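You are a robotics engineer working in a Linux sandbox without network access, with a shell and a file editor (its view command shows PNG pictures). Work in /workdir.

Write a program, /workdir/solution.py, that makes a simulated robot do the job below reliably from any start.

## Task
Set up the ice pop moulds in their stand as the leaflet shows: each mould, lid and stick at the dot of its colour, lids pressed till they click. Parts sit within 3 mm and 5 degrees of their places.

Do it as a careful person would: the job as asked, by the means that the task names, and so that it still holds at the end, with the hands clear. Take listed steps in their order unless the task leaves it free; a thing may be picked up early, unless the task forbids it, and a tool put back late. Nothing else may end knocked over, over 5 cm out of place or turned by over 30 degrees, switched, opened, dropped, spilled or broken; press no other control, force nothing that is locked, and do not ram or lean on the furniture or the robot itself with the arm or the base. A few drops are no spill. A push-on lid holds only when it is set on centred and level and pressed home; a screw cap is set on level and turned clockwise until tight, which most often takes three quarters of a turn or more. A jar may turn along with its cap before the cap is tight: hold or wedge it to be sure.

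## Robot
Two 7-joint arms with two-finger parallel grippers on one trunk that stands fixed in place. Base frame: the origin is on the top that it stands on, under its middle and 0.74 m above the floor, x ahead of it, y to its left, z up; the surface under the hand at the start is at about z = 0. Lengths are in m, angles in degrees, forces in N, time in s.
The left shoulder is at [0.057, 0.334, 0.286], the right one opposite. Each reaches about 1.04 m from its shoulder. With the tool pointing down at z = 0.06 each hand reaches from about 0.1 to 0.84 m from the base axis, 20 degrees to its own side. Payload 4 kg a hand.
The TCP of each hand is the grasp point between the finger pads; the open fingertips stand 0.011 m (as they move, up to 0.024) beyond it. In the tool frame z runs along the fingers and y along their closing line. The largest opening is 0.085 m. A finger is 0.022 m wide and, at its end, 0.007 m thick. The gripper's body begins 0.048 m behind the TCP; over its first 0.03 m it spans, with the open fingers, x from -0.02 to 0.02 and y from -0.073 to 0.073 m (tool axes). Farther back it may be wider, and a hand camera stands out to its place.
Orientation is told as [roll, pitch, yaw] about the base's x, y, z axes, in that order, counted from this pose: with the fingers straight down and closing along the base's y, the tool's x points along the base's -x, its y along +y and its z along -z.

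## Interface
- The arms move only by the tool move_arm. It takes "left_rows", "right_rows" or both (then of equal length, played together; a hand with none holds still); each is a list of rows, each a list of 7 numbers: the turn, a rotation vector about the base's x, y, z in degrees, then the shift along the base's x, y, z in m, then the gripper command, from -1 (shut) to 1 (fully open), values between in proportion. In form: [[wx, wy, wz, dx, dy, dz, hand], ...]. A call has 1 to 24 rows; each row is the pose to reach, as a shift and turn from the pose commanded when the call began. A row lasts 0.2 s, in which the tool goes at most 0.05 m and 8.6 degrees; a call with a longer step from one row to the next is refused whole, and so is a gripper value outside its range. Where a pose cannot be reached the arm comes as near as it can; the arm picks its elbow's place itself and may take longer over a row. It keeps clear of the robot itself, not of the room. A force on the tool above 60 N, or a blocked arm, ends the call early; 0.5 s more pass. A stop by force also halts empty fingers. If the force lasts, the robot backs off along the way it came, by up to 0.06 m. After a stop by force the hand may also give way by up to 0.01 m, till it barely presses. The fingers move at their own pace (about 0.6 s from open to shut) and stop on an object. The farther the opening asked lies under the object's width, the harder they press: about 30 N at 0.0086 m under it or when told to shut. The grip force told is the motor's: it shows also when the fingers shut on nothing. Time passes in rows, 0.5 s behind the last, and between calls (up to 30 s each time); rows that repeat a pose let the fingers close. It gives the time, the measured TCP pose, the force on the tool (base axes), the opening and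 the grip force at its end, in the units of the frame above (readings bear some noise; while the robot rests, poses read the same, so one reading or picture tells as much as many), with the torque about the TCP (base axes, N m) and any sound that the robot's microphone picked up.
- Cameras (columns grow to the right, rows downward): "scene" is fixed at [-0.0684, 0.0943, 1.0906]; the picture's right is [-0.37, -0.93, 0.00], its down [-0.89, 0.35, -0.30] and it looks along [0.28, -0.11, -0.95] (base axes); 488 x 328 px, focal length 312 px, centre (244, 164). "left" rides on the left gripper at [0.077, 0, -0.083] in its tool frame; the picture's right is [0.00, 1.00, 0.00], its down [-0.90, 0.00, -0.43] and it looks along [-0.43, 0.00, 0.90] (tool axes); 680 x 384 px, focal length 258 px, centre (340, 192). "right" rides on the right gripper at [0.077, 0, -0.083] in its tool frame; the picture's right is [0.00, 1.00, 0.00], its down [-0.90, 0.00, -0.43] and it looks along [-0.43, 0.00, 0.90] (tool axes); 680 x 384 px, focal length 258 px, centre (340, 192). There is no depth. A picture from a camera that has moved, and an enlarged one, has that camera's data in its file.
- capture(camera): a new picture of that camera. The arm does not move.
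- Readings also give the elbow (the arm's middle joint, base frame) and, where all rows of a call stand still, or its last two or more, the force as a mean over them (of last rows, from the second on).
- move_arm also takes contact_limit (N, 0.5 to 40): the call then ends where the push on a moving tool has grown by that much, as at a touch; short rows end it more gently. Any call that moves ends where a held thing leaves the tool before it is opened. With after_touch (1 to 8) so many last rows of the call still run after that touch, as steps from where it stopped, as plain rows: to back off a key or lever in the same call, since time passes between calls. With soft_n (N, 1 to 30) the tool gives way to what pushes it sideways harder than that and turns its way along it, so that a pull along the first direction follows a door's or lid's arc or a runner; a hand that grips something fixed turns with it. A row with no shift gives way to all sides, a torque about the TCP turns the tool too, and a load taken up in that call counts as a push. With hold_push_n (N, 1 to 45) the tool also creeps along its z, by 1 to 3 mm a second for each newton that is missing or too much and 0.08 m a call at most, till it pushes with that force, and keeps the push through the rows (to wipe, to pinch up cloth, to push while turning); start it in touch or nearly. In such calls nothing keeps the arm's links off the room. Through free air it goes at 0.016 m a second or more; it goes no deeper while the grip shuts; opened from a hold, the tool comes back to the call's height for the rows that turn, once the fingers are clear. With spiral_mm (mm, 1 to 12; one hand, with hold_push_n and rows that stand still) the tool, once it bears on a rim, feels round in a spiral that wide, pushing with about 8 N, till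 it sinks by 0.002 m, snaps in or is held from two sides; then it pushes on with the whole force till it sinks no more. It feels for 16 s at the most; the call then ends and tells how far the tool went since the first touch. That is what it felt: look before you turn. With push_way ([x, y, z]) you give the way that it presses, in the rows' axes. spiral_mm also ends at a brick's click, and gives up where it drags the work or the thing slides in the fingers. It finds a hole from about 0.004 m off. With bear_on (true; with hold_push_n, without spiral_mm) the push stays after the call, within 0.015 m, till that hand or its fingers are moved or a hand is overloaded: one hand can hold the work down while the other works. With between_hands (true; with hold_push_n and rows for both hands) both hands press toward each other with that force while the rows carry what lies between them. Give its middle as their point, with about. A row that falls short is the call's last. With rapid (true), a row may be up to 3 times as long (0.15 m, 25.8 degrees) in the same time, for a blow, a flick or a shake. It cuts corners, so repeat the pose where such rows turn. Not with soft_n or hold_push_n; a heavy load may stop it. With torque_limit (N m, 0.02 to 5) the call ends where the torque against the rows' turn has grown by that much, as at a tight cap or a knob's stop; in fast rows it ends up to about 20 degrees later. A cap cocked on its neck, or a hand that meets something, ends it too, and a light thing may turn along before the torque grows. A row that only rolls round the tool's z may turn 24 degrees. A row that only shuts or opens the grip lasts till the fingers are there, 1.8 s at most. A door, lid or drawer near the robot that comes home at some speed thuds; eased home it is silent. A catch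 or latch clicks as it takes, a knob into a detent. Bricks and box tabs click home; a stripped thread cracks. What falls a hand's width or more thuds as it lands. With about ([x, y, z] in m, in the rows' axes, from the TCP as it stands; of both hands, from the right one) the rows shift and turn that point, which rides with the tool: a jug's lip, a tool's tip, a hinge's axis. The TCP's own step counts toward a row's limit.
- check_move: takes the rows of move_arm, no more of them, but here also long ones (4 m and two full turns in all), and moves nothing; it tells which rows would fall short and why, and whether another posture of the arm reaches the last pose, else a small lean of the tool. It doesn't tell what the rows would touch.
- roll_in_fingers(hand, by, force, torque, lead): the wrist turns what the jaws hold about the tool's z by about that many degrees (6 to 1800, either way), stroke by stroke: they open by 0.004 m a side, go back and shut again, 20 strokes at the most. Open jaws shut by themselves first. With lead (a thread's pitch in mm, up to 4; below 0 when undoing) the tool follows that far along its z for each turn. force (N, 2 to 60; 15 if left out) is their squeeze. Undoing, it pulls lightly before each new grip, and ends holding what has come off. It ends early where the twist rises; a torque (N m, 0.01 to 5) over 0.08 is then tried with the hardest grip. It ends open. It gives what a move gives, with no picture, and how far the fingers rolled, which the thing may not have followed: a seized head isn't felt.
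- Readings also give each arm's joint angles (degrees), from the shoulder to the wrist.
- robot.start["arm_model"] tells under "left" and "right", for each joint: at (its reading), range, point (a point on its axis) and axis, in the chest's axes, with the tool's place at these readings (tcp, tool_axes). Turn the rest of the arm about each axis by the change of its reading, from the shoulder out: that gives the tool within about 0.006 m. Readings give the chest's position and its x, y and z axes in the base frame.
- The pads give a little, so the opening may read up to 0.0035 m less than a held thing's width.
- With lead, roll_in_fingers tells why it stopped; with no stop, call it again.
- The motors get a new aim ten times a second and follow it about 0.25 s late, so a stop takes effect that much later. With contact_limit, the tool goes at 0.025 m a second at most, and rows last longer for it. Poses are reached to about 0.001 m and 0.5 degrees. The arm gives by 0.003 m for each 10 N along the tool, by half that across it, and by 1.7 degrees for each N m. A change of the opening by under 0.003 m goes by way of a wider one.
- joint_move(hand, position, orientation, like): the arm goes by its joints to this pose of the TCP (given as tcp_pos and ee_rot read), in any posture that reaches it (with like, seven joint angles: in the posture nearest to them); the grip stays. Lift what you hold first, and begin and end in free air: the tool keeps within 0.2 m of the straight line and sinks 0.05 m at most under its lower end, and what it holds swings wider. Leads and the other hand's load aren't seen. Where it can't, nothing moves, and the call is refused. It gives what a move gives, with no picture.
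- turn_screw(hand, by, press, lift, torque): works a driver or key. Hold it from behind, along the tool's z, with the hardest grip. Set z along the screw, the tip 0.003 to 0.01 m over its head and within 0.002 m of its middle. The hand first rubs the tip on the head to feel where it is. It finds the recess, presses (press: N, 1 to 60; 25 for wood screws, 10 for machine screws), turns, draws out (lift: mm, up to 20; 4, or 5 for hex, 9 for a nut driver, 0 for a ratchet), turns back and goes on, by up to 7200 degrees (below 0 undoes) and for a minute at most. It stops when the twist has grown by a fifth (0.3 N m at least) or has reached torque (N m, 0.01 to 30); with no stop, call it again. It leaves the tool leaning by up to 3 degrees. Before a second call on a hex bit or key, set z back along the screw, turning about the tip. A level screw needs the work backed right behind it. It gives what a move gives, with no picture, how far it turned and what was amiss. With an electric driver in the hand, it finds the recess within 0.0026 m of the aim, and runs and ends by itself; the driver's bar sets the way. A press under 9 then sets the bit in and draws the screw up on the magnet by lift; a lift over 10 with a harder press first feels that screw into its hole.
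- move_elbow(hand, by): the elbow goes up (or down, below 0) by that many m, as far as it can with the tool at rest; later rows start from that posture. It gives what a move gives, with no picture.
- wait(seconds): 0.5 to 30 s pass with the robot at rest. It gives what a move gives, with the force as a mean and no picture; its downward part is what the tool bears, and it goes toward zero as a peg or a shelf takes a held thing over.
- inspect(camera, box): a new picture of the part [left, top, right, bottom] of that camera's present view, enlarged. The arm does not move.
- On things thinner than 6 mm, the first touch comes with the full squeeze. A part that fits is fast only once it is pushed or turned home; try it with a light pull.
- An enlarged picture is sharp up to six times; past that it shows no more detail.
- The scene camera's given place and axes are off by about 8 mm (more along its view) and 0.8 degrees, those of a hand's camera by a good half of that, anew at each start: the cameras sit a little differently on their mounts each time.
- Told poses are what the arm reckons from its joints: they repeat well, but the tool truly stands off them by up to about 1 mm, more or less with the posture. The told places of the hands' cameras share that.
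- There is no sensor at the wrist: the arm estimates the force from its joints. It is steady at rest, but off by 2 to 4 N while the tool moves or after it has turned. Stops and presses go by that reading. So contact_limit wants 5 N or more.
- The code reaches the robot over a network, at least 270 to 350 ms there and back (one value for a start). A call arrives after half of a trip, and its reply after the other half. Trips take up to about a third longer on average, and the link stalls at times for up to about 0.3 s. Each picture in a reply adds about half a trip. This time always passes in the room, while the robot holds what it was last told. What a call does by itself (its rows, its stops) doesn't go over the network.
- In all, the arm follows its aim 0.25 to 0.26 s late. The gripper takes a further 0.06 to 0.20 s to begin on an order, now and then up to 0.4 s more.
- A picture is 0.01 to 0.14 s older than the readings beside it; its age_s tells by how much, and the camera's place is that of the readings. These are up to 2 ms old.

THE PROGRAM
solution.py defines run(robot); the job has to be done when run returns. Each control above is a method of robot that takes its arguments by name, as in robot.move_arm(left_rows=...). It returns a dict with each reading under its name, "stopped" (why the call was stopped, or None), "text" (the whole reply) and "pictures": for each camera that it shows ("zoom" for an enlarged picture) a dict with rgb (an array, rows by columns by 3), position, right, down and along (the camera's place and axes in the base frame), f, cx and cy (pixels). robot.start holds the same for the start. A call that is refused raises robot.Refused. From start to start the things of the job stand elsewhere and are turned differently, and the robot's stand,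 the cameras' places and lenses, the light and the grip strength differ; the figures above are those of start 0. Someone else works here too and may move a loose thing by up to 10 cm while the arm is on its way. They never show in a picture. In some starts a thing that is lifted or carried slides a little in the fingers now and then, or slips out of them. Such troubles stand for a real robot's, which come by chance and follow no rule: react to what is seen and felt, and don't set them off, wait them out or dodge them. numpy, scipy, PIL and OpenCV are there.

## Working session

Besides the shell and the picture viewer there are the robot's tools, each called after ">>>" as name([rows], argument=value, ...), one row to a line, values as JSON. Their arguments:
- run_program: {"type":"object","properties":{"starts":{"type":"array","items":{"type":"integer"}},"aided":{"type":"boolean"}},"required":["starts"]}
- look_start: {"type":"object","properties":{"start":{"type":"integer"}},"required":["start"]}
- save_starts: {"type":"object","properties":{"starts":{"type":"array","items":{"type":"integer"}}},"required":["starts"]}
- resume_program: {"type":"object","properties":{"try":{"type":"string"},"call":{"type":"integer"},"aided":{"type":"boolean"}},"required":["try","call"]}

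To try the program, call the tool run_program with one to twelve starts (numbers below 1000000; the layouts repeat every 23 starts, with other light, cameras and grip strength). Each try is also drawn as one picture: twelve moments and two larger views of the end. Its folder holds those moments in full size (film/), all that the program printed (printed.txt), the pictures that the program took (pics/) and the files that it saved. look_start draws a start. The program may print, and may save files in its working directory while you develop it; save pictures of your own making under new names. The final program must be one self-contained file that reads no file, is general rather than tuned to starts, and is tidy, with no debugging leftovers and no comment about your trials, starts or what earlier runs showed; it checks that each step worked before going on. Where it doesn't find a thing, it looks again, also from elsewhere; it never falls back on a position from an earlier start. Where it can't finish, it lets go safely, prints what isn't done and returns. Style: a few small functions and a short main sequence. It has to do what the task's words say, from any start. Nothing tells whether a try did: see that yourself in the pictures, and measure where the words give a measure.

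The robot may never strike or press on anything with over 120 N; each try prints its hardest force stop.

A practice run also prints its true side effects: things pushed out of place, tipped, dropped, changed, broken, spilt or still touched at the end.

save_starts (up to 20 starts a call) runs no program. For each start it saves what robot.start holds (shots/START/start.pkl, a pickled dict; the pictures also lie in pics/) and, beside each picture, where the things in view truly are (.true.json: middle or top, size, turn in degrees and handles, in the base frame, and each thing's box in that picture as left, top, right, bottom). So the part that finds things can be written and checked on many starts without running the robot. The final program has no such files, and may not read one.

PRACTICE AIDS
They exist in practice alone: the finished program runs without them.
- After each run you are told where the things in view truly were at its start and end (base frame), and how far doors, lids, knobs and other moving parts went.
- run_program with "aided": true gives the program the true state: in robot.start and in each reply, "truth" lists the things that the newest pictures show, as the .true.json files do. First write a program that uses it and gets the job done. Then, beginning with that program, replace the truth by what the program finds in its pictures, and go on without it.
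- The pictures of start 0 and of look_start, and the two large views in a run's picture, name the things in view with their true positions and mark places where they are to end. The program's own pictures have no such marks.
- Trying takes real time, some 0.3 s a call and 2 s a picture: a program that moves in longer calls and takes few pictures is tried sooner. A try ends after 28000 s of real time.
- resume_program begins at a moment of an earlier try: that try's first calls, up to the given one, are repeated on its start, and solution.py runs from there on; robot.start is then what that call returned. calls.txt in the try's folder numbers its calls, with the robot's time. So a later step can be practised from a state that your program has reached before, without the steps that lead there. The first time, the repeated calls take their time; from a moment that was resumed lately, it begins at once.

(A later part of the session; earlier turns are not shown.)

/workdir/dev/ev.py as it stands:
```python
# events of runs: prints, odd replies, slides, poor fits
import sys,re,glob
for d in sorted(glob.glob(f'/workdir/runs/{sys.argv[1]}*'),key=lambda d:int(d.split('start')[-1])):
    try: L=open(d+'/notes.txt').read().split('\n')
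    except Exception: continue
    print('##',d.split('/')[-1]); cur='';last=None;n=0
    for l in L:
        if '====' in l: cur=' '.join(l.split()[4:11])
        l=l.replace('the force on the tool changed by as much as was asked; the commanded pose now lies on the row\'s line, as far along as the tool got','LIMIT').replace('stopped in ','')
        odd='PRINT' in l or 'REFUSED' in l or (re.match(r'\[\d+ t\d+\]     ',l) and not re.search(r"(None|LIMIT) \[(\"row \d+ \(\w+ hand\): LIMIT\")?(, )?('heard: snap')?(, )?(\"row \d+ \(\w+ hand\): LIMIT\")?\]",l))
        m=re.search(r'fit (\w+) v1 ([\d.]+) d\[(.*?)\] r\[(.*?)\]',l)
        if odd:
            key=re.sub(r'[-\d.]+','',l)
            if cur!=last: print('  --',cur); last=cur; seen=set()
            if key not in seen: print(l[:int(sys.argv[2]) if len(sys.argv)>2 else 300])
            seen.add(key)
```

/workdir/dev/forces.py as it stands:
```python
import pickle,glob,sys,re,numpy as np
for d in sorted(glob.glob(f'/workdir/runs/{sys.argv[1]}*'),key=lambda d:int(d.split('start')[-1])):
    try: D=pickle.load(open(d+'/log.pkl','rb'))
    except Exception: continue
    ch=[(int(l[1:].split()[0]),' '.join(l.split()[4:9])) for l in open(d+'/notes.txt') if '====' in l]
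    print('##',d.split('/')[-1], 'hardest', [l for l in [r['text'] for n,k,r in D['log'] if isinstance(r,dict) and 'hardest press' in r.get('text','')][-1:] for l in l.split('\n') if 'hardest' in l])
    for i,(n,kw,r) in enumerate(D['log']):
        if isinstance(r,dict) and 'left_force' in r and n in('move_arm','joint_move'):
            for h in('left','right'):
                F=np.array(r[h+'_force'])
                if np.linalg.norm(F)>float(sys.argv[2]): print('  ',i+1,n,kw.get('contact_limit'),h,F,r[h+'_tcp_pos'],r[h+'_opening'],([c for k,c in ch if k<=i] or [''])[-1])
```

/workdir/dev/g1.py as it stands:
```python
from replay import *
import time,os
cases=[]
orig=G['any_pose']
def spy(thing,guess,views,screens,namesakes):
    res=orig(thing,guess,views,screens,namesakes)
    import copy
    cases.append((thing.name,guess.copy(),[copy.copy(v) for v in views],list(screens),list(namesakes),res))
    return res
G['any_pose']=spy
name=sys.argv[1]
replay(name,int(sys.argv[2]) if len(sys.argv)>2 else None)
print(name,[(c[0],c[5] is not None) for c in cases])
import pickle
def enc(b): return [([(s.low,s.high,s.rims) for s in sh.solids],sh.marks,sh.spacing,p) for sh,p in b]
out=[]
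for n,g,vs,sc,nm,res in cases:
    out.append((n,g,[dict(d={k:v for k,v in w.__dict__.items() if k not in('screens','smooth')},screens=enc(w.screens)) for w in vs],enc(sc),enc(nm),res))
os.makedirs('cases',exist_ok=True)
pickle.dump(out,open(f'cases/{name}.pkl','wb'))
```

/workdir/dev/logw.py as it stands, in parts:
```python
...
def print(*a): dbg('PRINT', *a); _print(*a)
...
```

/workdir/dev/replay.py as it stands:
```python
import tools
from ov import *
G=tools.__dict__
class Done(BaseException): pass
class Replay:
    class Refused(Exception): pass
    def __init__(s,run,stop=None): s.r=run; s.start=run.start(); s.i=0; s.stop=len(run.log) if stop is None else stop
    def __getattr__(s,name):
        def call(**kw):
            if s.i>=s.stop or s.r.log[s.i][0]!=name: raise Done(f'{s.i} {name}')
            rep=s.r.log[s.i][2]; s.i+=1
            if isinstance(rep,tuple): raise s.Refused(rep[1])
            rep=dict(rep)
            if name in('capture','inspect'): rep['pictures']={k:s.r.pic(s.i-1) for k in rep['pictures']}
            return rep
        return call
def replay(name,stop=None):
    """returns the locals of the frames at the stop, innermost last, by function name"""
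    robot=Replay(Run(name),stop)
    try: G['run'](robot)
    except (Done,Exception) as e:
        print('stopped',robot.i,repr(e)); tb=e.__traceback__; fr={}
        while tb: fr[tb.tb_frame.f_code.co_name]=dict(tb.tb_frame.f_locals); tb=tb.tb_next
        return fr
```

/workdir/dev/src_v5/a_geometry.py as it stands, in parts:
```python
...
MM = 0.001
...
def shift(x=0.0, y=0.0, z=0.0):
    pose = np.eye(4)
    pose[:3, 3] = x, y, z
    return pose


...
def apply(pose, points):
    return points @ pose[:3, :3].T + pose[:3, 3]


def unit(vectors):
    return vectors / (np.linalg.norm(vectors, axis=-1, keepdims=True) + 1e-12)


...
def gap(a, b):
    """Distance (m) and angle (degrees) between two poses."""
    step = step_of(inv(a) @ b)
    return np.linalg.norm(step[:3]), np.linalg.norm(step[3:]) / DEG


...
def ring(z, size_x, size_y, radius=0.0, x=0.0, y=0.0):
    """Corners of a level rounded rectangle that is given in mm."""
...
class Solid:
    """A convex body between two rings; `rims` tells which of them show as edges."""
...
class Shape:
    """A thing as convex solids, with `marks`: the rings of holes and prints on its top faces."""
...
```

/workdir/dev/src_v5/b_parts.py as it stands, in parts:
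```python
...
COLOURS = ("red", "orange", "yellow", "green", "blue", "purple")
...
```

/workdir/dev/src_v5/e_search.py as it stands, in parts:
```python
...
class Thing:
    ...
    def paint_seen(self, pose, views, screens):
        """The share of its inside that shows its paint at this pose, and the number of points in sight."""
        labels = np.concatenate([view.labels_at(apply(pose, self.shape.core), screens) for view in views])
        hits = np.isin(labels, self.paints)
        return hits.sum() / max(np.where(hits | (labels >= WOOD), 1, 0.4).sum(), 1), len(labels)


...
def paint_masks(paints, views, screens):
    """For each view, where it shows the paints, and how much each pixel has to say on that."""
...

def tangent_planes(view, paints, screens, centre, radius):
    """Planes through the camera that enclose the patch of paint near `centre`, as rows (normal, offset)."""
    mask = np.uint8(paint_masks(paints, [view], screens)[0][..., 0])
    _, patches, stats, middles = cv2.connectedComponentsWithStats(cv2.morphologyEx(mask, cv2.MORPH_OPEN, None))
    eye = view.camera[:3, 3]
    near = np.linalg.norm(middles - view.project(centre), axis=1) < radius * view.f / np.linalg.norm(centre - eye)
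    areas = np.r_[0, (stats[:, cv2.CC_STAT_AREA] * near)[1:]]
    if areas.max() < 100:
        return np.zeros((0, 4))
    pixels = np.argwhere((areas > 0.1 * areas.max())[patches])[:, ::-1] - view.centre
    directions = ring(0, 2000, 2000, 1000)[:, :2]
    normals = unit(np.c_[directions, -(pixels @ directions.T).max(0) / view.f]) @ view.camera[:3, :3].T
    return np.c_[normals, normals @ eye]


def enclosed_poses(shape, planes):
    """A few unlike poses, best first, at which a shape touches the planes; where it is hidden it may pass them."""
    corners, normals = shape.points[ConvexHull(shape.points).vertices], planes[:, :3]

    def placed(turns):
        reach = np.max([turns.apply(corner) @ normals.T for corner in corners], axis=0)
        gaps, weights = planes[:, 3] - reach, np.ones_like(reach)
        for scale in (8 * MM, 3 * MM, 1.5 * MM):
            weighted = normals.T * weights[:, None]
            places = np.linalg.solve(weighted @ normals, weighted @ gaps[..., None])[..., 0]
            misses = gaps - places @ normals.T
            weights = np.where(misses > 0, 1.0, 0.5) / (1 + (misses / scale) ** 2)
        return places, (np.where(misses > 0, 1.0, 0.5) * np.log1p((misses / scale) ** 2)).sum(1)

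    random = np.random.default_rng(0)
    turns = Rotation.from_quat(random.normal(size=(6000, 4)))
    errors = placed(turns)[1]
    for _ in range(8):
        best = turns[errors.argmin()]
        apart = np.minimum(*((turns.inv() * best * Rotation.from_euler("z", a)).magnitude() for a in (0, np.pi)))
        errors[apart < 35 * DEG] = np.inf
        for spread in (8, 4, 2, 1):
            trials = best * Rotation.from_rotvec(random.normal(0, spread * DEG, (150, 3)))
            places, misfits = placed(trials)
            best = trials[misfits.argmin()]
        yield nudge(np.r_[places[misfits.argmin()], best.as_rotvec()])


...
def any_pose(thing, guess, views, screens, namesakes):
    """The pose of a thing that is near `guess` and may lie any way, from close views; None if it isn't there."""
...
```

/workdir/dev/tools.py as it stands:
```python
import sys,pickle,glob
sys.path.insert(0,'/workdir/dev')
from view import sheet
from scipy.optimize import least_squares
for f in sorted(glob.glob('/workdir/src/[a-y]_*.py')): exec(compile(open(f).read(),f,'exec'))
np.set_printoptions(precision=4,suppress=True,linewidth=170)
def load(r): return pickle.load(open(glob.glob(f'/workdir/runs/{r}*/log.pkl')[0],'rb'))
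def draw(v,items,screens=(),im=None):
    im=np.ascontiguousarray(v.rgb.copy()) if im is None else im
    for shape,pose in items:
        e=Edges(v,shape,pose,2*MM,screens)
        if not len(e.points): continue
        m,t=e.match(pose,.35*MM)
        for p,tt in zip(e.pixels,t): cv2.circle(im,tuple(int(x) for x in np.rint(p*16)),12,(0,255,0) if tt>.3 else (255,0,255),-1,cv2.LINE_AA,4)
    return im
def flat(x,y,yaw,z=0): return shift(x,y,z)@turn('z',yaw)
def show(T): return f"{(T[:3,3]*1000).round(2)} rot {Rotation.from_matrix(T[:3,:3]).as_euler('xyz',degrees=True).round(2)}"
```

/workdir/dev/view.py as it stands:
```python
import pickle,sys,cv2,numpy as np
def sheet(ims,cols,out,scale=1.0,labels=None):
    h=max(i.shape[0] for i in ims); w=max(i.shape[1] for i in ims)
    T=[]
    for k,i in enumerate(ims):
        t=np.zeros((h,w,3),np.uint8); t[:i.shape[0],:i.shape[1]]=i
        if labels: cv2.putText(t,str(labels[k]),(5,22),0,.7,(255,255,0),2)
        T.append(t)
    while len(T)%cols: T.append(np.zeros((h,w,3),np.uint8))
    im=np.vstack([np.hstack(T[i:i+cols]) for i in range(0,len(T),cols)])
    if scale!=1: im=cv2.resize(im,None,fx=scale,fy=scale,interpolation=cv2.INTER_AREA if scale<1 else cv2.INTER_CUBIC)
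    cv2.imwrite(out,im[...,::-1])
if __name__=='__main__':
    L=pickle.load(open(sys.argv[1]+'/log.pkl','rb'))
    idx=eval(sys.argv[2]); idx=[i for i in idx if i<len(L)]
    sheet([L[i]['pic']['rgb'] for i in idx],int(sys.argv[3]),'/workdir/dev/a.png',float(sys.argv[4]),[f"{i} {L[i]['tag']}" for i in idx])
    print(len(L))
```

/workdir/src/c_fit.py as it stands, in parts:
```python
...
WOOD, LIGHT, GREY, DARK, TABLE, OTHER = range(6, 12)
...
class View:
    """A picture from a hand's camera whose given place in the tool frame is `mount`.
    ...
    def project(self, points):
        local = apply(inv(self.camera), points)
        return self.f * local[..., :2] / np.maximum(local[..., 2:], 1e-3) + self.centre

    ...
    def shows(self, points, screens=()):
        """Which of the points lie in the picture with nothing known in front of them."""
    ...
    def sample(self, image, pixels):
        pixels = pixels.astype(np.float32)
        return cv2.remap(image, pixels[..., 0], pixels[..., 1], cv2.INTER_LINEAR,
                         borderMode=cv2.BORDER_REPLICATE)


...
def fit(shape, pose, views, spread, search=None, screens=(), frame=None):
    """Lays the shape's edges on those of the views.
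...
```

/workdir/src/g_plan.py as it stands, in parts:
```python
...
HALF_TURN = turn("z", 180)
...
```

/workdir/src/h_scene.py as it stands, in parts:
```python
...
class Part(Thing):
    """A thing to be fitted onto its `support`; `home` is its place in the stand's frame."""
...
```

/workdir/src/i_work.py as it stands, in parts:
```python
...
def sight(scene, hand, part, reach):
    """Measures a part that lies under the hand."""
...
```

```bash
cd /workdir/dev; python3 ev.py 025 200 | tail -n +41; python3 forces.py 025 12.5 | grep -vE ", 0\.[3-7][0-9]*\] 0" | tail -30
```

```text
## 025_start239
  -- blue mould right w50 o64 lean0 cost1.1
[161 t320]     right None stopped (right hand): the held thing left the tool; the commanded pose is now the measured one ['heard: thud'] [0.3875, 0.0984, 0.3465] F [0.1, -1.0, 2.3] w 0.0
[161 t320] PRINT blue mould: it is not between the fingers
  -- blue mould left w50 o64 lean0 cost1.9
[231 t467]     left None stopped (left hand): the held thing left the tool; the commanded pose is now the measured one ['heard: thud'] [0.4596, 0.0091, 0.2205] F [1.6, 0.1, -1.3] w 0.0
[231 t467] PRINT blue mould: it is not between the fingers
  -- green lid left w24 o38 lean12 cost1.7
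[377 t730] PRINT green lid: it is not where it was
  -- purple stick right w6 o20 lean0 cost0.1
[600 t1109] PRINT All parts are in place.
## 025_start240
  -- purple stick right w6 o20 lean0 cost0.9
[452 t841] PRINT All parts are in place.
## 025_start241
  -- red lid right w24 o38 lean12 cost1.9
[204 t392] PRINT red lid: it is not where it was
  -- red stick right w6 o20 lean0 cost0.4
[379 t704]     right None stopped (right hand): the held thing left the tool; the commanded pose is now the measured one ['heard: thud'] [0.3273, -0.0017, 0.2843] F [-2.5, 0.8, -0.8] w 0.0
[379 t704] PRINT red stick: it is not between the fingers
  -- purple stick right w6 o20 lean0 cost0.1
[530 t995] PRINT All parts are in place.
## 025_start242
  -- purple stick right w6 o20 lean0 cost1.0
[466 t804] PRINT All parts are in place.
## 025_start243
  -- purple stick right w6 o20 lean0 cost0.2
[455 t826] PRINT All parts are in place.
## 025_start244
  -- plate right w58 o72 lean0 cost0.9 at
[43 t136]     right None row 4 (right hand): the held thing left the tool; the commanded pose is now the measured one [] [0.4043, -0.0466, 0.0664] F [-1.4, -1.2, 0.1] w 0.0
[43 t136] PRINT plate: it slipped out of the fingers
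  -- yellow lid right w24 o38 lean35 cost3.0
[285 t561] PRINT yellow lid: it is not where it was
  -- purple stick right w6 o20 lean0 cost0.1
[530 t1013] PRINT All parts are in place.
## 025_start106 hardest []
## 025_start226 hardest []
## 025_start231 hardest []
## 025_start236 hardest []
## 025_start237 hardest []
## 025_start238 hardest []
## 025_start239 hardest []
## 025_start240 hardest []
## 025_start241 hardest []
## 025_start242 hardest []
## 025_start243 hardest []
## 025_start244 hardest []
```

```bash
cd /workdir/dev; export OMP_NUM_THREADS=1 OPENBLAS_NUM_THREADS=1; (for r in 025_start239 025_start241 025_start244 022_start200 022_start201 022_start203 022_start204 022_start205 022_start208 022_start209 022_start211 023_start213 023_start216 023_start218 023_start219 023_start220 024_start227 024_start234; do python3 g1.py $r 2>&1| tail -2; done > g1.out 2>&1 &) ; cat > g2.py <<'E'
from tools import *
import os
def dec(b): return [(Shape([Solid(*s) for s in so],m,sp),p) for so,m,sp,p in b]
def cases(name):
    for n,g,vs,sc,nm,res in pickle.load(open(f'/workdir/dev/cases/{name}.pkl','rb')):
        views=[]
        for w in vs:
            v=View.__new__(View); v.__dict__.update(w['d']); v.screens=dec(w['screens']); v.smooth=cv2.GaussianBlur(v.rgb.astype(np.float32),(0,0),0.8); views.append(v)
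        paint=LIGHT if n=='plate' else COLOURS.index(n.split()[0])
        yield Part(n,paint,None),g,views,dec(sc),dec(nm),res
E
cat > g3.py <<'E'
from g2 import *
c=[c for c in cases('025_start106') if c[0].name=='red stick']
thing,guess,views,screens,namesakes,res=c[0]
centre, radius = apply(guess, thing.shape.middle), thing.shape.radius + 0.02
print(centre)
planes = [tangent_planes(view, thing.paints, namesakes, centre, radius) for view in views]
for pose in enclosed_poses(thing.shape,np.vstack(planes)):
    p0=pose
    for search in ([3, 3, 3, 0, 0, 0], None):
        pose, share = fit(thing.shape, pose, views, [3, 3, 3, 6, 6, 6], search, screens, pose @ shift(*thing.shape.middle))
    print(apply(p0,thing.shape.middle),p0[:3,2],'->',apply(pose,thing.shape.middle),pose[:3,2],round(share,2),thing.paint_seen(pose,views,screens))
E
python3 g3.py
```

```text
[0.34  0.08  0.011]
[0.3386 0.0745 0.0306] [ 0.4737  0.3565 -0.8053] -> [0.3421 0.0735 0.0315] [ 0.4784  0.3495 -0.8056] 0.17 (np.float64(0.752361673414305), 600)
[0.3359 0.0828 0.0232] [ 0.5764  0.0316 -0.8165] -> [0.339  0.0823 0.0235] [ 0.5884  0.0404 -0.8076] 0.25 (np.float64(0.6406779661016949), 590)
[0.3174 0.0798 0.0075] [0.9866 0.151  0.0617] -> [0.3151 0.0802 0.0084] [ 0.9897  0.1325 -0.0543] 0.43 (np.float64(0.9163424124513618), 514)
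[0.3384 0.0742 0.0309] [ 0.4617  0.3653 -0.8083] -> [0.3367 0.0736 0.0293] [ 0.4839  0.3808 -0.7879] 0.21 (np.float64(0.8013040494166095), 590)
[0.3181 0.0799 0.0074] [0.988  0.1521 0.0261] -> [0.3151 0.0802 0.007 ] [ 0.9896  0.1388 -0.0384] 0.45 (np.float64(0.9), 490)
[0.3373 0.0796 0.0196] [-0.64   -0.2838  0.7141] -> [0.3347 0.0787 0.0197] [-0.6352 -0.2913  0.7153] 0.25 (np.float64(0.5520581113801453), 431)
[0.34   0.0764 0.028 ] [-0.5271 -0.3377  0.7798] -> [0.3372 0.0737 0.0291] [-0.5225 -0.3412  0.7814] 0.18 (np.float64(0.5989911727616646), 516)
[0.3371 0.0825 0.0272] [ 0.511   0.0885 -0.855 ] -> [0.3381 0.08   0.0248] [ 0.5046  0.0925 -0.8584] 0.22 (np.float64(0.6891891891891891), 592)
```

```bash
cd /workdir/dev; cp -r ../src src_v6; cat sub.py; python3 - <<'E'
from sub import *
f='/workdir/src/e_search.py'
s=open(f).read()
a=s.index('def tangent_planes'); b=s.index('    random = np.random.default_rng(0)\n    turns')
s=s[:a]+'''def tangent_planes(view, paints, screens, namesakes, centre, radius):
    """Planes through the camera that enclose the patch of paint near `centre`, as rows (normal, offset, firmness).

    A plane is not firm where the patch may go on out of sight.
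    """
    masks = paint_masks(paints, [view], namesakes)[0]
    painted = cv2.morphologyEx(np.uint8(masks[..., 0]), cv2.MORPH_OPEN, None)
    _, patches, stats, middles = cv2.connectedComponentsWithStats(painted)
    eye, axes = view.camera[:3, 3], view.camera[:3, :3].T
    scale = view.f / np.linalg.norm(centre - eye)
    near = np.linalg.norm(middles - view.project(centre), axis=1) < radius * scale
    areas = np.r_[0, (stats[:, cv2.CC_STAT_AREA] * near)[1:]]
    if areas.max() < 100:
        return np.zeros((0, 5))
    pixels = np.argwhere((areas > 0.1 * areas.max())[patches])[:, ::-1] - view.centre
    directions = ring(0, 2000, 2000, 1000)[:, :2]
    extremes = pixels[(pixels @ directions.T).argmax(0)]
    normals = unit(np.c_[directions, -(extremes * directions).sum(1) / view.f]) @ axes
    beyond = extremes + 2 * MM * scale * directions
    rays = np.c_[beyond / view.f, np.ones(len(beyond))] @ axes
    firm = view.shows(eye + rays * (centre[2] + 5 * MM - eye[2]) / rays[:, 2:], screens)
    firm &= view.sample(masks, (beyond + view.centre)[:, None])[:, 0, 1] > 0
    return np.c_[normals, normals @ eye, np.where(firm, 0.5, 0.02)]


def enclosed_poses(shape, planes):
    """A few unlike poses, best first, at which a shape touches the planes or passes those that are not firm."""
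    corners, normals, firmness = shape.points[ConvexHull(shape.points).vertices], planes[:, :3], planes[:, 4]

    def placed(turns):
        reach = np.max([turns.apply(corner) @ normals.T for corner in corners], axis=0)
        gaps, weights = planes[:, 3] - reach, np.ones_like(reach) * firmness
        for scale in (8 * MM, 3 * MM, 1.5 * MM):
            weighted = normals.T * weights[:, None]
            places = np.linalg.solve(weighted @ normals, weighted @ gaps[..., None])[..., 0]
            misses = gaps - places @ normals.T
            weights = np.where(misses > 0, 1.0, firmness) / (1 + (misses / scale) ** 2)
        return places, (np.where(misses > 0, 1.0, firmness) * np.log1p((misses / scale) ** 2)).sum(1)

'''+s[b:]
s=s.replace("tangent_planes(view, thing.paints, namesakes, centre, radius)","tangent_planes(view, thing.paints, screens, namesakes, centre, radius)")
open(f,'w').write(s)
E
sed -i 's/thing.paints, namesakes, centre/thing.paints, screens, namesakes, centre/' g3.py; python3 g3.py
cat > g4.py <<'E'
from g2 import *
import time
for f in sorted(glob.glob('cases/*.pkl')):
    name=os.path.basename(f)[:-4]
    if len(sys.argv)>1 and not any(a in name for a in sys.argv[1:]): continue
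    for thing,guess,views,screens,namesakes,res in cases(name):
        t=time.time(); new=any_pose(thing,guess,views,screens,namesakes)
        d=None if res is None or new is None else min(gap(res,g) for g in (new,new@HALF_TURN)) if thing.shape is not None else 0
        if d: d=(round(d[0]*1000,1),round(min(gap(res,g)[1] for g in (new,new@HALF_TURN)),1))
        print(name,thing.name,res is not None,None if new is None else (apply(new,thing.shape.middle).round(4),new[:3,2].round(2)),d,f'{time.time()-t:.1f}s',flush=True)
E
python3 g4.py 106
```

```text
def sub(f,a,b):
    p='/workdir/src/'+f if '/' not in f else f
    s=open(p).read(); assert s.count(a)==1,(f,a,s.count(a)); open(p,'w').write(s.replace(a,b,1))
def between(f,a,b,new):
    p='/workdir/src/'+f if '/' not in f else f
    s=open(p).read(); i=s.index(a); j=s.index(b,i) if b else len(s); open(p,'w').write(s[:i]+new+s[j:])
[0.34  0.08  0.011]
[0.3119 0.0799 0.0122] [ 0.9765  0.1166 -0.1814] -> [0.3115 0.08   0.0109] [ 0.9814  0.1169 -0.1523] 0.83 (np.float64(0.996078431372549), 510)
[0.3122 0.0799 0.0127] [ 0.9739  0.1172 -0.1945] -> [0.3115 0.08   0.011 ] [ 0.9814  0.1165 -0.1524] 0.84 (np.float64(1.0), 511)
[0.3121 0.0799 0.013 ] [ 0.9735  0.1188 -0.1953] -> [0.3115 0.08   0.011 ] [ 0.9812  0.1172 -0.1531] 0.83 (np.float64(0.996078431372549), 510)
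[0.3144 0.0784 0.0141] [-0.964  -0.1524  0.2181] -> [0.3116 0.0802 0.0125] [-0.9695 -0.1673  0.1794] 0.3 (np.float64(0.9126637554585153), 229)
[0.3119 0.08   0.0119] [ 0.9777  0.1162 -0.1749] -> [0.3115 0.08   0.0109] [ 0.9814  0.1169 -0.1523] 0.82 (np.float64(1.0), 511)
[0.3126 0.0799 0.0145] [ 0.9653  0.1153 -0.2342] -> [0.3115 0.08   0.011 ] [ 0.9814  0.1166 -0.1524] 0.84 (np.float64(1.0), 511)
[0.3134 0.0796 0.0168] [ 0.9539  0.1278 -0.2716] -> [0.312  0.0805 0.0138] [ 0.9739  0.121  -0.1922] 0.54 (np.float64(1.0), 508)
[0.3147 0.0784 0.0147] [-0.9618 -0.1533  0.2269] -> [0.3124 0.0808 0.0157] [-0.9628 -0.1561  0.2204] 0.34 (np.float64(0.8973214285714286), 224)
025_start106 plate True (array([ 0.4048, -0.0483,  0.0042]), array([-0.,  0.,  1.])) (np.float64(0.0), np.float64(0.0)) 5.2s
025_start106 plate True (array([ 0.3628, -0.0547,  0.0089]), array([0.12, 0.01, 0.99])) (np.float64(0.0), np.float64(0.0)) 3.8s
025_start106 purple mould True (array([ 0.2935, -0.1335,  0.0534]), array([ 0.01, -0.  ,  1.  ])) (np.float64(0.0), np.float64(0.0)) 4.6s
025_start106 red stick False (array([0.3115, 0.08  , 0.011 ]), array([ 0.98,  0.12, -0.15])) None 5.0s
025_start106 red stick False (array([0.3116, 0.0799, 0.0109]), array([ 0.98,  0.12, -0.16])) None 4.7s
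025_start106 red stick False (array([0.3117, 0.0801, 0.0109]), array([ 0.98,  0.12, -0.15])) None 5.1s
025_start106 red stick False (array([0.3119, 0.08  , 0.0112]), array([ 0.98,  0.12, -0.15])) None 4.8s
025_start106 red stick False (array([0.3118, 0.0801, 0.0108]), array([ 0.98,  0.11, -0.15])) None 4.7s
025_start106 red stick False (array([0.3118, 0.08  , 0.0112]), array([ 0.98,  0.11, -0.15])) None 4.8s
025_start106 red stick False (array([0.3119, 0.0799, 0.0115]), array([ 0.98,  0.12, -0.16])) None 4.3s
025_start106 red stick False (array([0.3118, 0.0798, 0.0111]), array([ 0.98,  0.12, -0.15])) None 4.0s
```

```bash
cd /workdir/dev; cat mkresume.py state.py st.py build.sh; cat drop.py; sed -n 455,464p ../runs/025_start106/calls.txt | cut -c1-150; cat g1.out
```

```text
# writes state.py: restores a run's scene at a call and installs only the named parts
import sys,glob,pickle,os
d=sorted(glob.glob(f'/workdir/runs/*{sys.argv[1]}'))[-1]; n=int(sys.argv[2])
S=pickle.load(open(d+'/states.pkl','rb')) if os.path.exists(d+'/states.pkl') else pickle.load(open(d+'/log.pkl','rb'))['states']
open('/workdir/dev/state.py','w').write(f'''
STATE = {S[n]!r}
ONLY = {sys.argv[3:]!r}
def _restore(sc):
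    for t in sc.things:
        pose, seated, home = STATE['things'][t.name]; t.pose = None if pose is None else np.array(pose)
        if home is not None: t.seated, t.home = seated, np.array(home)
    for h, (c, b, g) in zip(sc.hands, STATE['hands']): h.correction, h.balance, h.grip = np.array(c), np.array(b), g
    sc.outline, sc.slots = np.array(STATE['outline']), STATE['slots']
    LOG.extend([('pad', {{}}, {{}})] * 30)
    if ONLY: sc.stages = [[p for n in ONLY for p in sc.parts if p.name == n]]
Scene.first_survey = _restore
_init = Scene.__init__
def _ini(sc, robot):
    pics = {{n: robot.capture(camera=n)['pictures'][n] for n in SIDE}}
    robot.start = dict(robot.wait(seconds=0.5), pictures=pics); _init(sc, robot)
Scene.__init__ = _ini
''')

STATE = {'things': {'leaflet': ([[-0.1726149145007423, 0.9849893863854075, 0.0, 0.5021826284636677], [-0.9849893863854075, -0.1726149145007423, 0.0, 0.014740115536524401], [0.0, 0.0, 1.0, 0.0], [0.0, 0.0, 0.0, 1.0]], None, None), 'plate': ([[0.08928989831022245, -0.9959949902599183, 0.004614481216148476, 0.2241819607675675], [0.9960056577048624, 0.08928991243141891, -0.0002033664001449907, 0.08176502615213192], [-0.00020947470797478258, 0.004614207963845547, 0.9999893325457099, 0.07441512298121469], [0.0, 0.0, 0.0, 1.0]], True, [[-1.0, -3.3766123936100006e-16, 0.0, 0.0], [3.371123250463438e-16, -1.0, 0.0, 0.0040000000000000036], [0.0, 0.0, 1.0, 0.074], [0.0, 0.0, 0.0, 1.0]]), 'stand': ([[-0.08928989831022212, 0.9959949902599183, 0.004614481216148476, 0.21985650919653282], [-0.9960056577048624, -0.08928991243141858, -0.0002033664001449907, 0.08213723491546833], [0.00020947470797478103, -0.004614207963845547, 0.9999893325457099, 0.00043436920468754896], [0.0, 0.0, 0.0, 1.0]], None, None), 'block': ([[-0.00834853316096379, 0.9999651503897825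, 0.0, 0.40890227382185906], [-0.9999651503897825, -0.00834853316096379, 0.0, -0.26385956576168], [0.0, 0.0, 1.0, 0.0], [0.0, 0.0, 0.0, 1.0]], None, None), 'red mould': ([[-0.08928989831022212, 0.9959949902599183, 0.004614481216148475, 0.23415958675662568], [-0.9960056577048624, -0.0892899124314186, -0.00020336640014499084, 0.19631848887140024], [0.00020947470797478098, -0.004614207963845547, 0.9999893325457098, 0.011391705439417872], [0.0, 0.0, 0.0, 1.0]], True, [[1.0, 1.56579965244684e-17, 1.4849027700504339e-19, -0.115], [-5.75948325941825e-18, 1.0, 7.156379137971733e-21, 0.0040000000000000036], [-8.877978257731301e-20, -1.4073576816940352e-20, 0.9999999999999999, 0.010999999999999998], [0.0, 0.0, 0.0, 1.0]]), 'orange mould': ([[0.08928989831022224, -0.9959949902599186, 0.004614481216148476, 0.23005225143435545], [0.9960056577048624, 0.0892899124314187, -0.0002033664001449907, 0.15050222861697654], [-0.00020947470797478166, 0.004614207963845547, 0.9999893325457098, 0.011401341275984713], [0.0, 0.0, 0.0, 1.0]], True, [[-1.0, -1.0250088869556793e-16, -4.004991464624314e-21, -0.06899999999999999], [1.254916782657994e-16, -1.0000000000000002, 1.7251502067308142e-19, 0.0040000000000000036], [-5.43162981137809e-20, -5.879362324405548e-19, 0.9999999999999999, 0.010999999999999998], [0.0, 0.0, 0.0, 1.0]]), 'yellow mould': ([[-0.08928989831022212, 0.9959949902599183, 0.004614481216148476, 0.22594491611208523], [-0.9960056577048624, -0.08928991243141857, -0.0002033664001449907, 0.10468596836255287], [0.00020947470797478098, -0.004614207963845546, 0.9999893325457099, 0.011410977112551554], [0.0, 0.0, 0.0, 1.0]], True, [[1.0, -8.242433267504689e-18, -2.5569513607708404e-20, -0.02299999999999998], [-2.805413759525596e-18, 1.0, 2.6367765887306773e-19, 0.003999999999999976], [-4.403724401434997e-20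, 5.694161642169036e-19, 1.0, 0.011], [0.0, 0.0, 0.0, 1.0]]), 'green mould': ([[0.08928989831022224, -0.9959949902599183, 0.004614481216148474, 0.221837580789815], [0.9960056577048624, 0.08928991243141868, -0.00020336640014499113, 0.05886970810812925], [-0.00020947470797478093, 0.004614207963845541, 0.9999893325457097, 0.011420612949118392], [0.0, 0.0, 0.0, 1.0]], True, [[-1.0, -9.264952839072533e-17, 5.365489846200484e-19, 0.02299999999999998], [1.298870284299432e-16, -1.0, -6.398925279512267e-19, 0.003999999999999976], [6.949401717604367e-19, -6.098081344462164e-18, 0.9999999999999998, 0.010999999999999996], [0.0, 0.0, 0.0, 1.0]]), 'blue mould': ([[0.0892898983102222, -0.9959949902599181, 0.004614481216148474, 0.2177302454675448], [0.9960056577048622, 0.08928991243141868, -0.0002033664001449906, 0.013053447853705546], [-0.00020947470797478136, 0.004614207963845545, 0.9999893325457097, 0.011430248785685234], [0.0, 0.0, 0.0, 1.0]], True, [[-0.9999999999999998, -1.1594199046881654e-16, 4.3619796463667025e-21, 0.069], [9.267806019275969e-17, -0.9999999999999998, -6.676324853911894e-19, 0.0040000000000000036], [6.522130872637834e-20, -7.009444292227724e-19, 0.9999999999999998, 0.011], [0.0, 0.0, 0.0, 1.0]]), 'purple mould': ([[-0.0892898983102221, 0.9959949902599182, 0.004614481216148476, 0.21362291014527457], [-0.9960056577048624, -0.08928991243141857, -0.0002033664001449907, -0.03276281240071814], [0.00020947470797478103, -0.004614207963845546, 0.9999893325457099, 0.011439884622252072], [0.0, 0.0, 0.0, 1.0]], True, [[1.0, -3.355019907847175e-18, 2.94334639065914e-20, 0.11500000000000002], [2.030328006699289e-17, 0.9999999999999999, -3.016196412488704e-19, 0.003999999999999976], [9.013899149380519e-20, 7.4607151393801e-20, 1.0, 0.010999999999999998], [0.0, 0.0, 0.0, 1.0]]),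 'red lid': ([[-0.08836692758308268, 0.9960879764996424, 0.00017082848755717067, 0.23543971453191678], [-0.9960876163089121, -0.08836704181235919, 0.000852383341499773, 0.19686868791530127], [0.0008641444059392755, -9.48376439573474e-05, 0.9999996221300627, 0.08948380958713012], [0.0, 0.0, 0.0, 1.0]], True, [[1.0, 7.62723987386068e-18, 2.3578992097587866e-20, -0.11500000000000002], [-3.8963740320557095e-18, 1.0, -1.3917051874720853e-18, 0.004000000000000031], [1.1414192961423615e-19, -7.239234988902129e-19, 1.0, 0.08900000000000001], [0.0, 0.0, 0.0, 1.0]]), 'orange lid': ([[0.21053598363886303, 0.9775456872651765, -0.00888982015955317, 0.39494779713382555], [0.9773037721867016, -0.2102479378135007, 0.025944970896379503, -0.016983705390081778], [0.023493328049897476, -0.014150404744143563, -0.9996238440447069, 0.022283687814173704], [0.0, 0.0, 0.0, 1.0]], False, [[1.0000000000000002, 2.3590456210467647e-17, -4.9123810031127867e-20, -0.06900000000000005], [2.3279998939809048e-17, 0.9999999999999998, 2.791341810912259e-19, 0.003999999999999976], [1.9651807023083375e-20, -1.5531952176481486e-19, 1.0, 0.089], [0.0, 0.0, 0.0, 1.0]]), 'yellow lid': ([[0.5213452490551763, -0.8533458450637679, 0.0, 0.20328415325349092], [0.8533458450637679, 0.5213452490551763, 0.0, -0.1363555911389343], [0.0, 0.0, 0.9999999999999999, 0.0], [0.0, 0.0, 0.0, 1.0]], False, [[1.0, 0.0, 0.0, -0.023], [0.0, 1.0, 0.0, 0.004], [0.0, 0.0, 1.0, 0.089], [0.0, 0.0, 0.0, 1.0]]), 'green lid': ([[-0.812761521032318, -0.5825965241307512, 0.0, 0.19367300613610108], [0.5825965241307512, -0.812761521032318, 0.0, -0.2394881022009369], [0.0, 0.0, 1.0, 0.0], [0.0, 0.0, 0.0, 1.0]], False, [[1.0, 0.0, 0.0, 0.023], [0.0, 1.0, 0.0, 0.004], [0.0, 0.0, 1.0, 0.089], [0.0, 0.0, 0.0, 1.0]]), 'blue lid': ([[0.9752843485958501, 0.2209534778725332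, 0.0, 0.23700012704954218], [-0.2209534778725332, 0.9752843485958501, 0.0, -0.340133411668577], [0.0, 0.0, 0.9999999999999999, 0.0], [0.0, 0.0, 0.0, 1.0]], False, [[1.0, 0.0, 0.0, 0.069], [0.0, 1.0, 0.0, 0.004], [0.0, 0.0, 1.0, 0.089], [0.0, 0.0, 0.0, 1.0]]), 'purple lid': ([[-0.4321615649448847, -0.9017961974772283, 0.0, 0.28895706455004144], [0.9017961974772283, -0.4321615649448847, 0.0, -0.19357813884581623], [0.0, 0.0, 1.0, 0.0], [0.0, 0.0, 0.0, 1.0]], False, [[1.0, 0.0, 0.0, 0.115], [0.0, 1.0, 0.0, 0.004], [0.0, 0.0, 1.0, 0.089], [0.0, 0.0, 0.0, 1.0]]), 'red stick': ([[-0.0100303776297751, 0.9999496944969802, 0.0, 0.40822494978706175], [-0.9999496944969802, -0.0100303776297751, 0.0, -0.3204882065185304], [0.0, 0.0, 0.9999999999999999, 0.005], [0.0, 0.0, 0.0, 1.0]], False, [[1.0, 0.0, 0.0, -0.115], [0.0, 1.0, 0.0, 0.004], [0.0, 0.0, 1.0, 0.037], [0.0, 0.0, 0.0, 1.0]]), 'orange stick': ([[-0.00926680553173087, 0.9999570622357927, 0.0, 0.4092038234027428], [-0.9999570622357927, -0.00926680553173087, 0.0, -0.24706942671050394], [0.0, 0.0, 1.0, 0.005], [0.0, 0.0, 0.0, 1.0]], False, [[1.0, 0.0, 0.0, -0.069], [0.0, 1.0, 0.0, 0.004], [0.0, 0.0, 1.0, 0.037], [0.0, 0.0, 0.0, 1.0]]), 'yellow stick': ([[-0.015151640722646742, 0.9998852073030243, 0.0, 0.4081287356452839], [-0.9998852073030243, -0.015151640722646742, 0.0, -0.35371943174655907], [0.0, 0.0, 1.0, 0.005], [0.0, 0.0, 0.0, 1.0]], False, [[1.0, 0.0, 0.0, -0.023], [0.0, 1.0, 0.0, 0.004], [0.0, 0.0, 1.0, 0.037], [0.0, 0.0, 0.0, 1.0]]), 'green stick': ([[0.0015362787726979077, 0.99999881992307, 0.0, 0.40996380216033557], [-0.99999881992307, 0.0015362787726979077, 0.0, -0.17236559394643944], [0.0, 0.0, 1.0, 0.005], [0.0, 0.0, 0.0, 1.0]], False, [[1.0, 0.0, 0.0, 0.023], [0.0, 1.0, 0.0, 0.004], [0.0, 0.0, 1.0, 0.037], [0.0,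 0.0, 0.0, 1.0]]), 'blue stick': ([[-0.012252261183301194, 0.9999249382308134, 0.0, 0.40861557316877384], [-0.9999249382308134, -0.012252261183301194, 0.0, -0.2839057402085051], [0.0, 0.0, 1.0, 0.005], [0.0, 0.0, 0.0, 1.0]], False, [[1.0, 0.0, 0.0, 0.069], [0.0, 1.0, 0.0, 0.004], [0.0, 0.0, 1.0, 0.037], [0.0, 0.0, 0.0, 1.0]]), 'purple stick': ([[-0.0036640039496735888, 0.9999932875149996, 0.0, 0.4095333988631343], [-0.9999932875149996, -0.0036640039496735888, 0.0, -0.20960888558573956], [0.0, 0.0, 1.0, 0.005], [0.0, 0.0, 0.0, 1.0]], False, [[1.0, 0.0, 0.0, 0.115], [0.0, 1.0, 0.0, 0.004], [0.0, 0.0, 1.0, 0.037], [0.0, 0.0, 0.0, 1.0]])}, 'hands': [([[0.9999784006395906, -0.0011960565441834744, -0.006462793748042714, 0.0030199273199343853], [0.0012134470137326655, 0.9999956521436876, 0.0026876086146365775, -0.00022943353558515058], [0.006459551116872422, -0.002695392821783762, 0.999975504228431, 0.0005039305156569887], [0.0, 0.0, 0.0, 1.0]], [1.0131204603655766, 1.0527036510156322, 1.1120414002980565], 1.0), ([[0.9999921366895312, -0.002777816695644999, 0.002830246192751609, -0.0009943040117091817], [0.002752061833544293, 0.9999551387167507, 0.009063482202152225, 0.0026041822546223844], [-0.002855295916457417, -0.009055621920651014, 0.9999549204823482, 0.007654444775090666], [0.0, 0.0, 0.0, 1.0]], [0.869884206867674, 0.9020077326549216, 0.9330211318606597], 0.0117647058823529)], 'outline': [[0.9999308030307444, -0.011763891800361699, -0.8260604822213995], [-0.0, -1.0, -0.5199999999999996], [-1.0, -0.0, -0.1], [-0.9284766908852583, -0.37139067635410594, -0.2488317531572503], [-0.9863939238321439, 0.1643989873053568, -0.16768696705146424], [1.0, -0.0, -0.830000000000001], [0.9701425001453319, 0.24253562503633297, -0.9555903626431532], [-0.02776706724035329, 0.9996144206527183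, -0.6614115416652168], [0.03331483023263848, 0.9994449069791543, -0.6869517993970069], [0.0, 1.0, -0.6700000000000015]], 'slots': [0, 1, 2, 3, 4, 5]}
ONLY = ['orange lid']
def _restore(sc):
    for t in sc.things:
        pose, seated, home = STATE['things'][t.name]; t.pose = None if pose is None else np.array(pose)
        if home is not None: t.seated, t.home = seated, np.array(home)
    for h, (c, b, g) in zip(sc.hands, STATE['hands']): h.correction, h.balance, h.grip = np.array(c), np.array(b), g
    sc.outline, sc.slots = np.array(STATE['outline']), STATE['slots']
    LOG.extend([('pad', {}, {})] * 30)
    if ONLY: sc.stages = [[p for n in ONLY for p in sc.parts if p.name == n]]
Scene.first_survey = _restore
_init = Scene.__init__
def _ini(sc, robot):
    pics = {n: robot.capture(camera=n)['pictures'][n] for n in SIDE}
    robot.start = dict(robot.wait(seconds=0.5), pictures=pics); _init(sc, robot)
Scene.__init__ = _ini
from dry import *
import os
def from_state(name,n):
    d=sorted(glob.glob(f'/workdir/runs/*{name}'))[-1]
    S=(pickle.load(open(d+'/states.pkl','rb')) if os.path.exists(d+'/states.pkl') else pickle.load(open(d+'/log.pkl','rb'))['states'])[n]
    sc=scene(0)
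    for t in sc.things:
        pose,seated,home=S['things'][t.name]; t.pose=None if pose is None else np.array(pose)
        if home is not None: t.seated,t.home=seated,np.array(home)
    sc.outline=np.array(S['outline']); sc.slots=S['slots']; sc.by={t.name:t for t in sc.things}; return sc
#!/bin/bash
cd /workdir; cat src/[a-y]_*.py "$@" > solution.py; python3 -m py_compile solution.py && date


# ==== development: deliberate drops
_swing, _travel, _fetch = Hand.swing, Scene.travel, fetch
DROP = dict(armed=False, done=set(), rnd=None)
def fetch(scene, part, plan):
    _fetch(scene, part, plan)
    if DROP['rnd'] is None: DROP['rnd'] = np.random.default_rng(int(abs(scene.stand.pose[0, 3]) * 1e6))
    DROP['armed'] = part.name not in DROP['done'] and DROP['rnd'].uniform() < CHANCE[part.name.split()[-1]]; DROP['done'].add(part.name)
def travel(self, hand, goal):
    if hand.load and DROP['armed']:
        DROP['armed'] = False
        space = Space(hand, self.bodies(), self.other(hand).joints, self.outline); hand.rise(space.free_rise(hand.pose, CRUISE))
        Q = space.route(goal); u = DROP['rnd'].uniform(0, 1.0) * (len(Q) - 1); i = int(u)
        for q in Q[1:i + 1]: hand.swing(q)
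        hand.swing(Q[i] + (u - i) * (Q[i + 1] - Q[i]))
        dbg('DROP', hand.load.name, show(hand.pose @ hand.held))
        jerk = nudge(np.r_[DROP['rnd'].normal(size=2) * .012, 0, DROP['rnd'].normal(size=3) * .07])
        hand.grip = float(np.clip(2 * (hand.opening + .012) / FULL_OPENING - 1, -1, 1)); hand.follow([hand.pose @ jerk, hand.pose @ jerk @ jerk], speed=.7); hand.set_opening(0)
        raise Trouble('dropped on purpose')
    _travel(self, hand, goal)
Scene.travel = travel
CHANCE = dict(plate=.25, mould=.3, lid=.3, stick=.3)
455 858.9 s inspect
456 860.6 s move_arm
457 862.3 s move_arm
458 863.7 s move_arm
459 866.5 s joint_move
460 869.7 s joint_move
461 871.1 s move_arm
462 872.8 s move_arm
463 877.6 s joint_move
464 882.4 s joint_move
All parts are in place.
025_start239 [('blue mould', True), ('blue mould', True), ('blue mould', True), ('green lid', True)]
```

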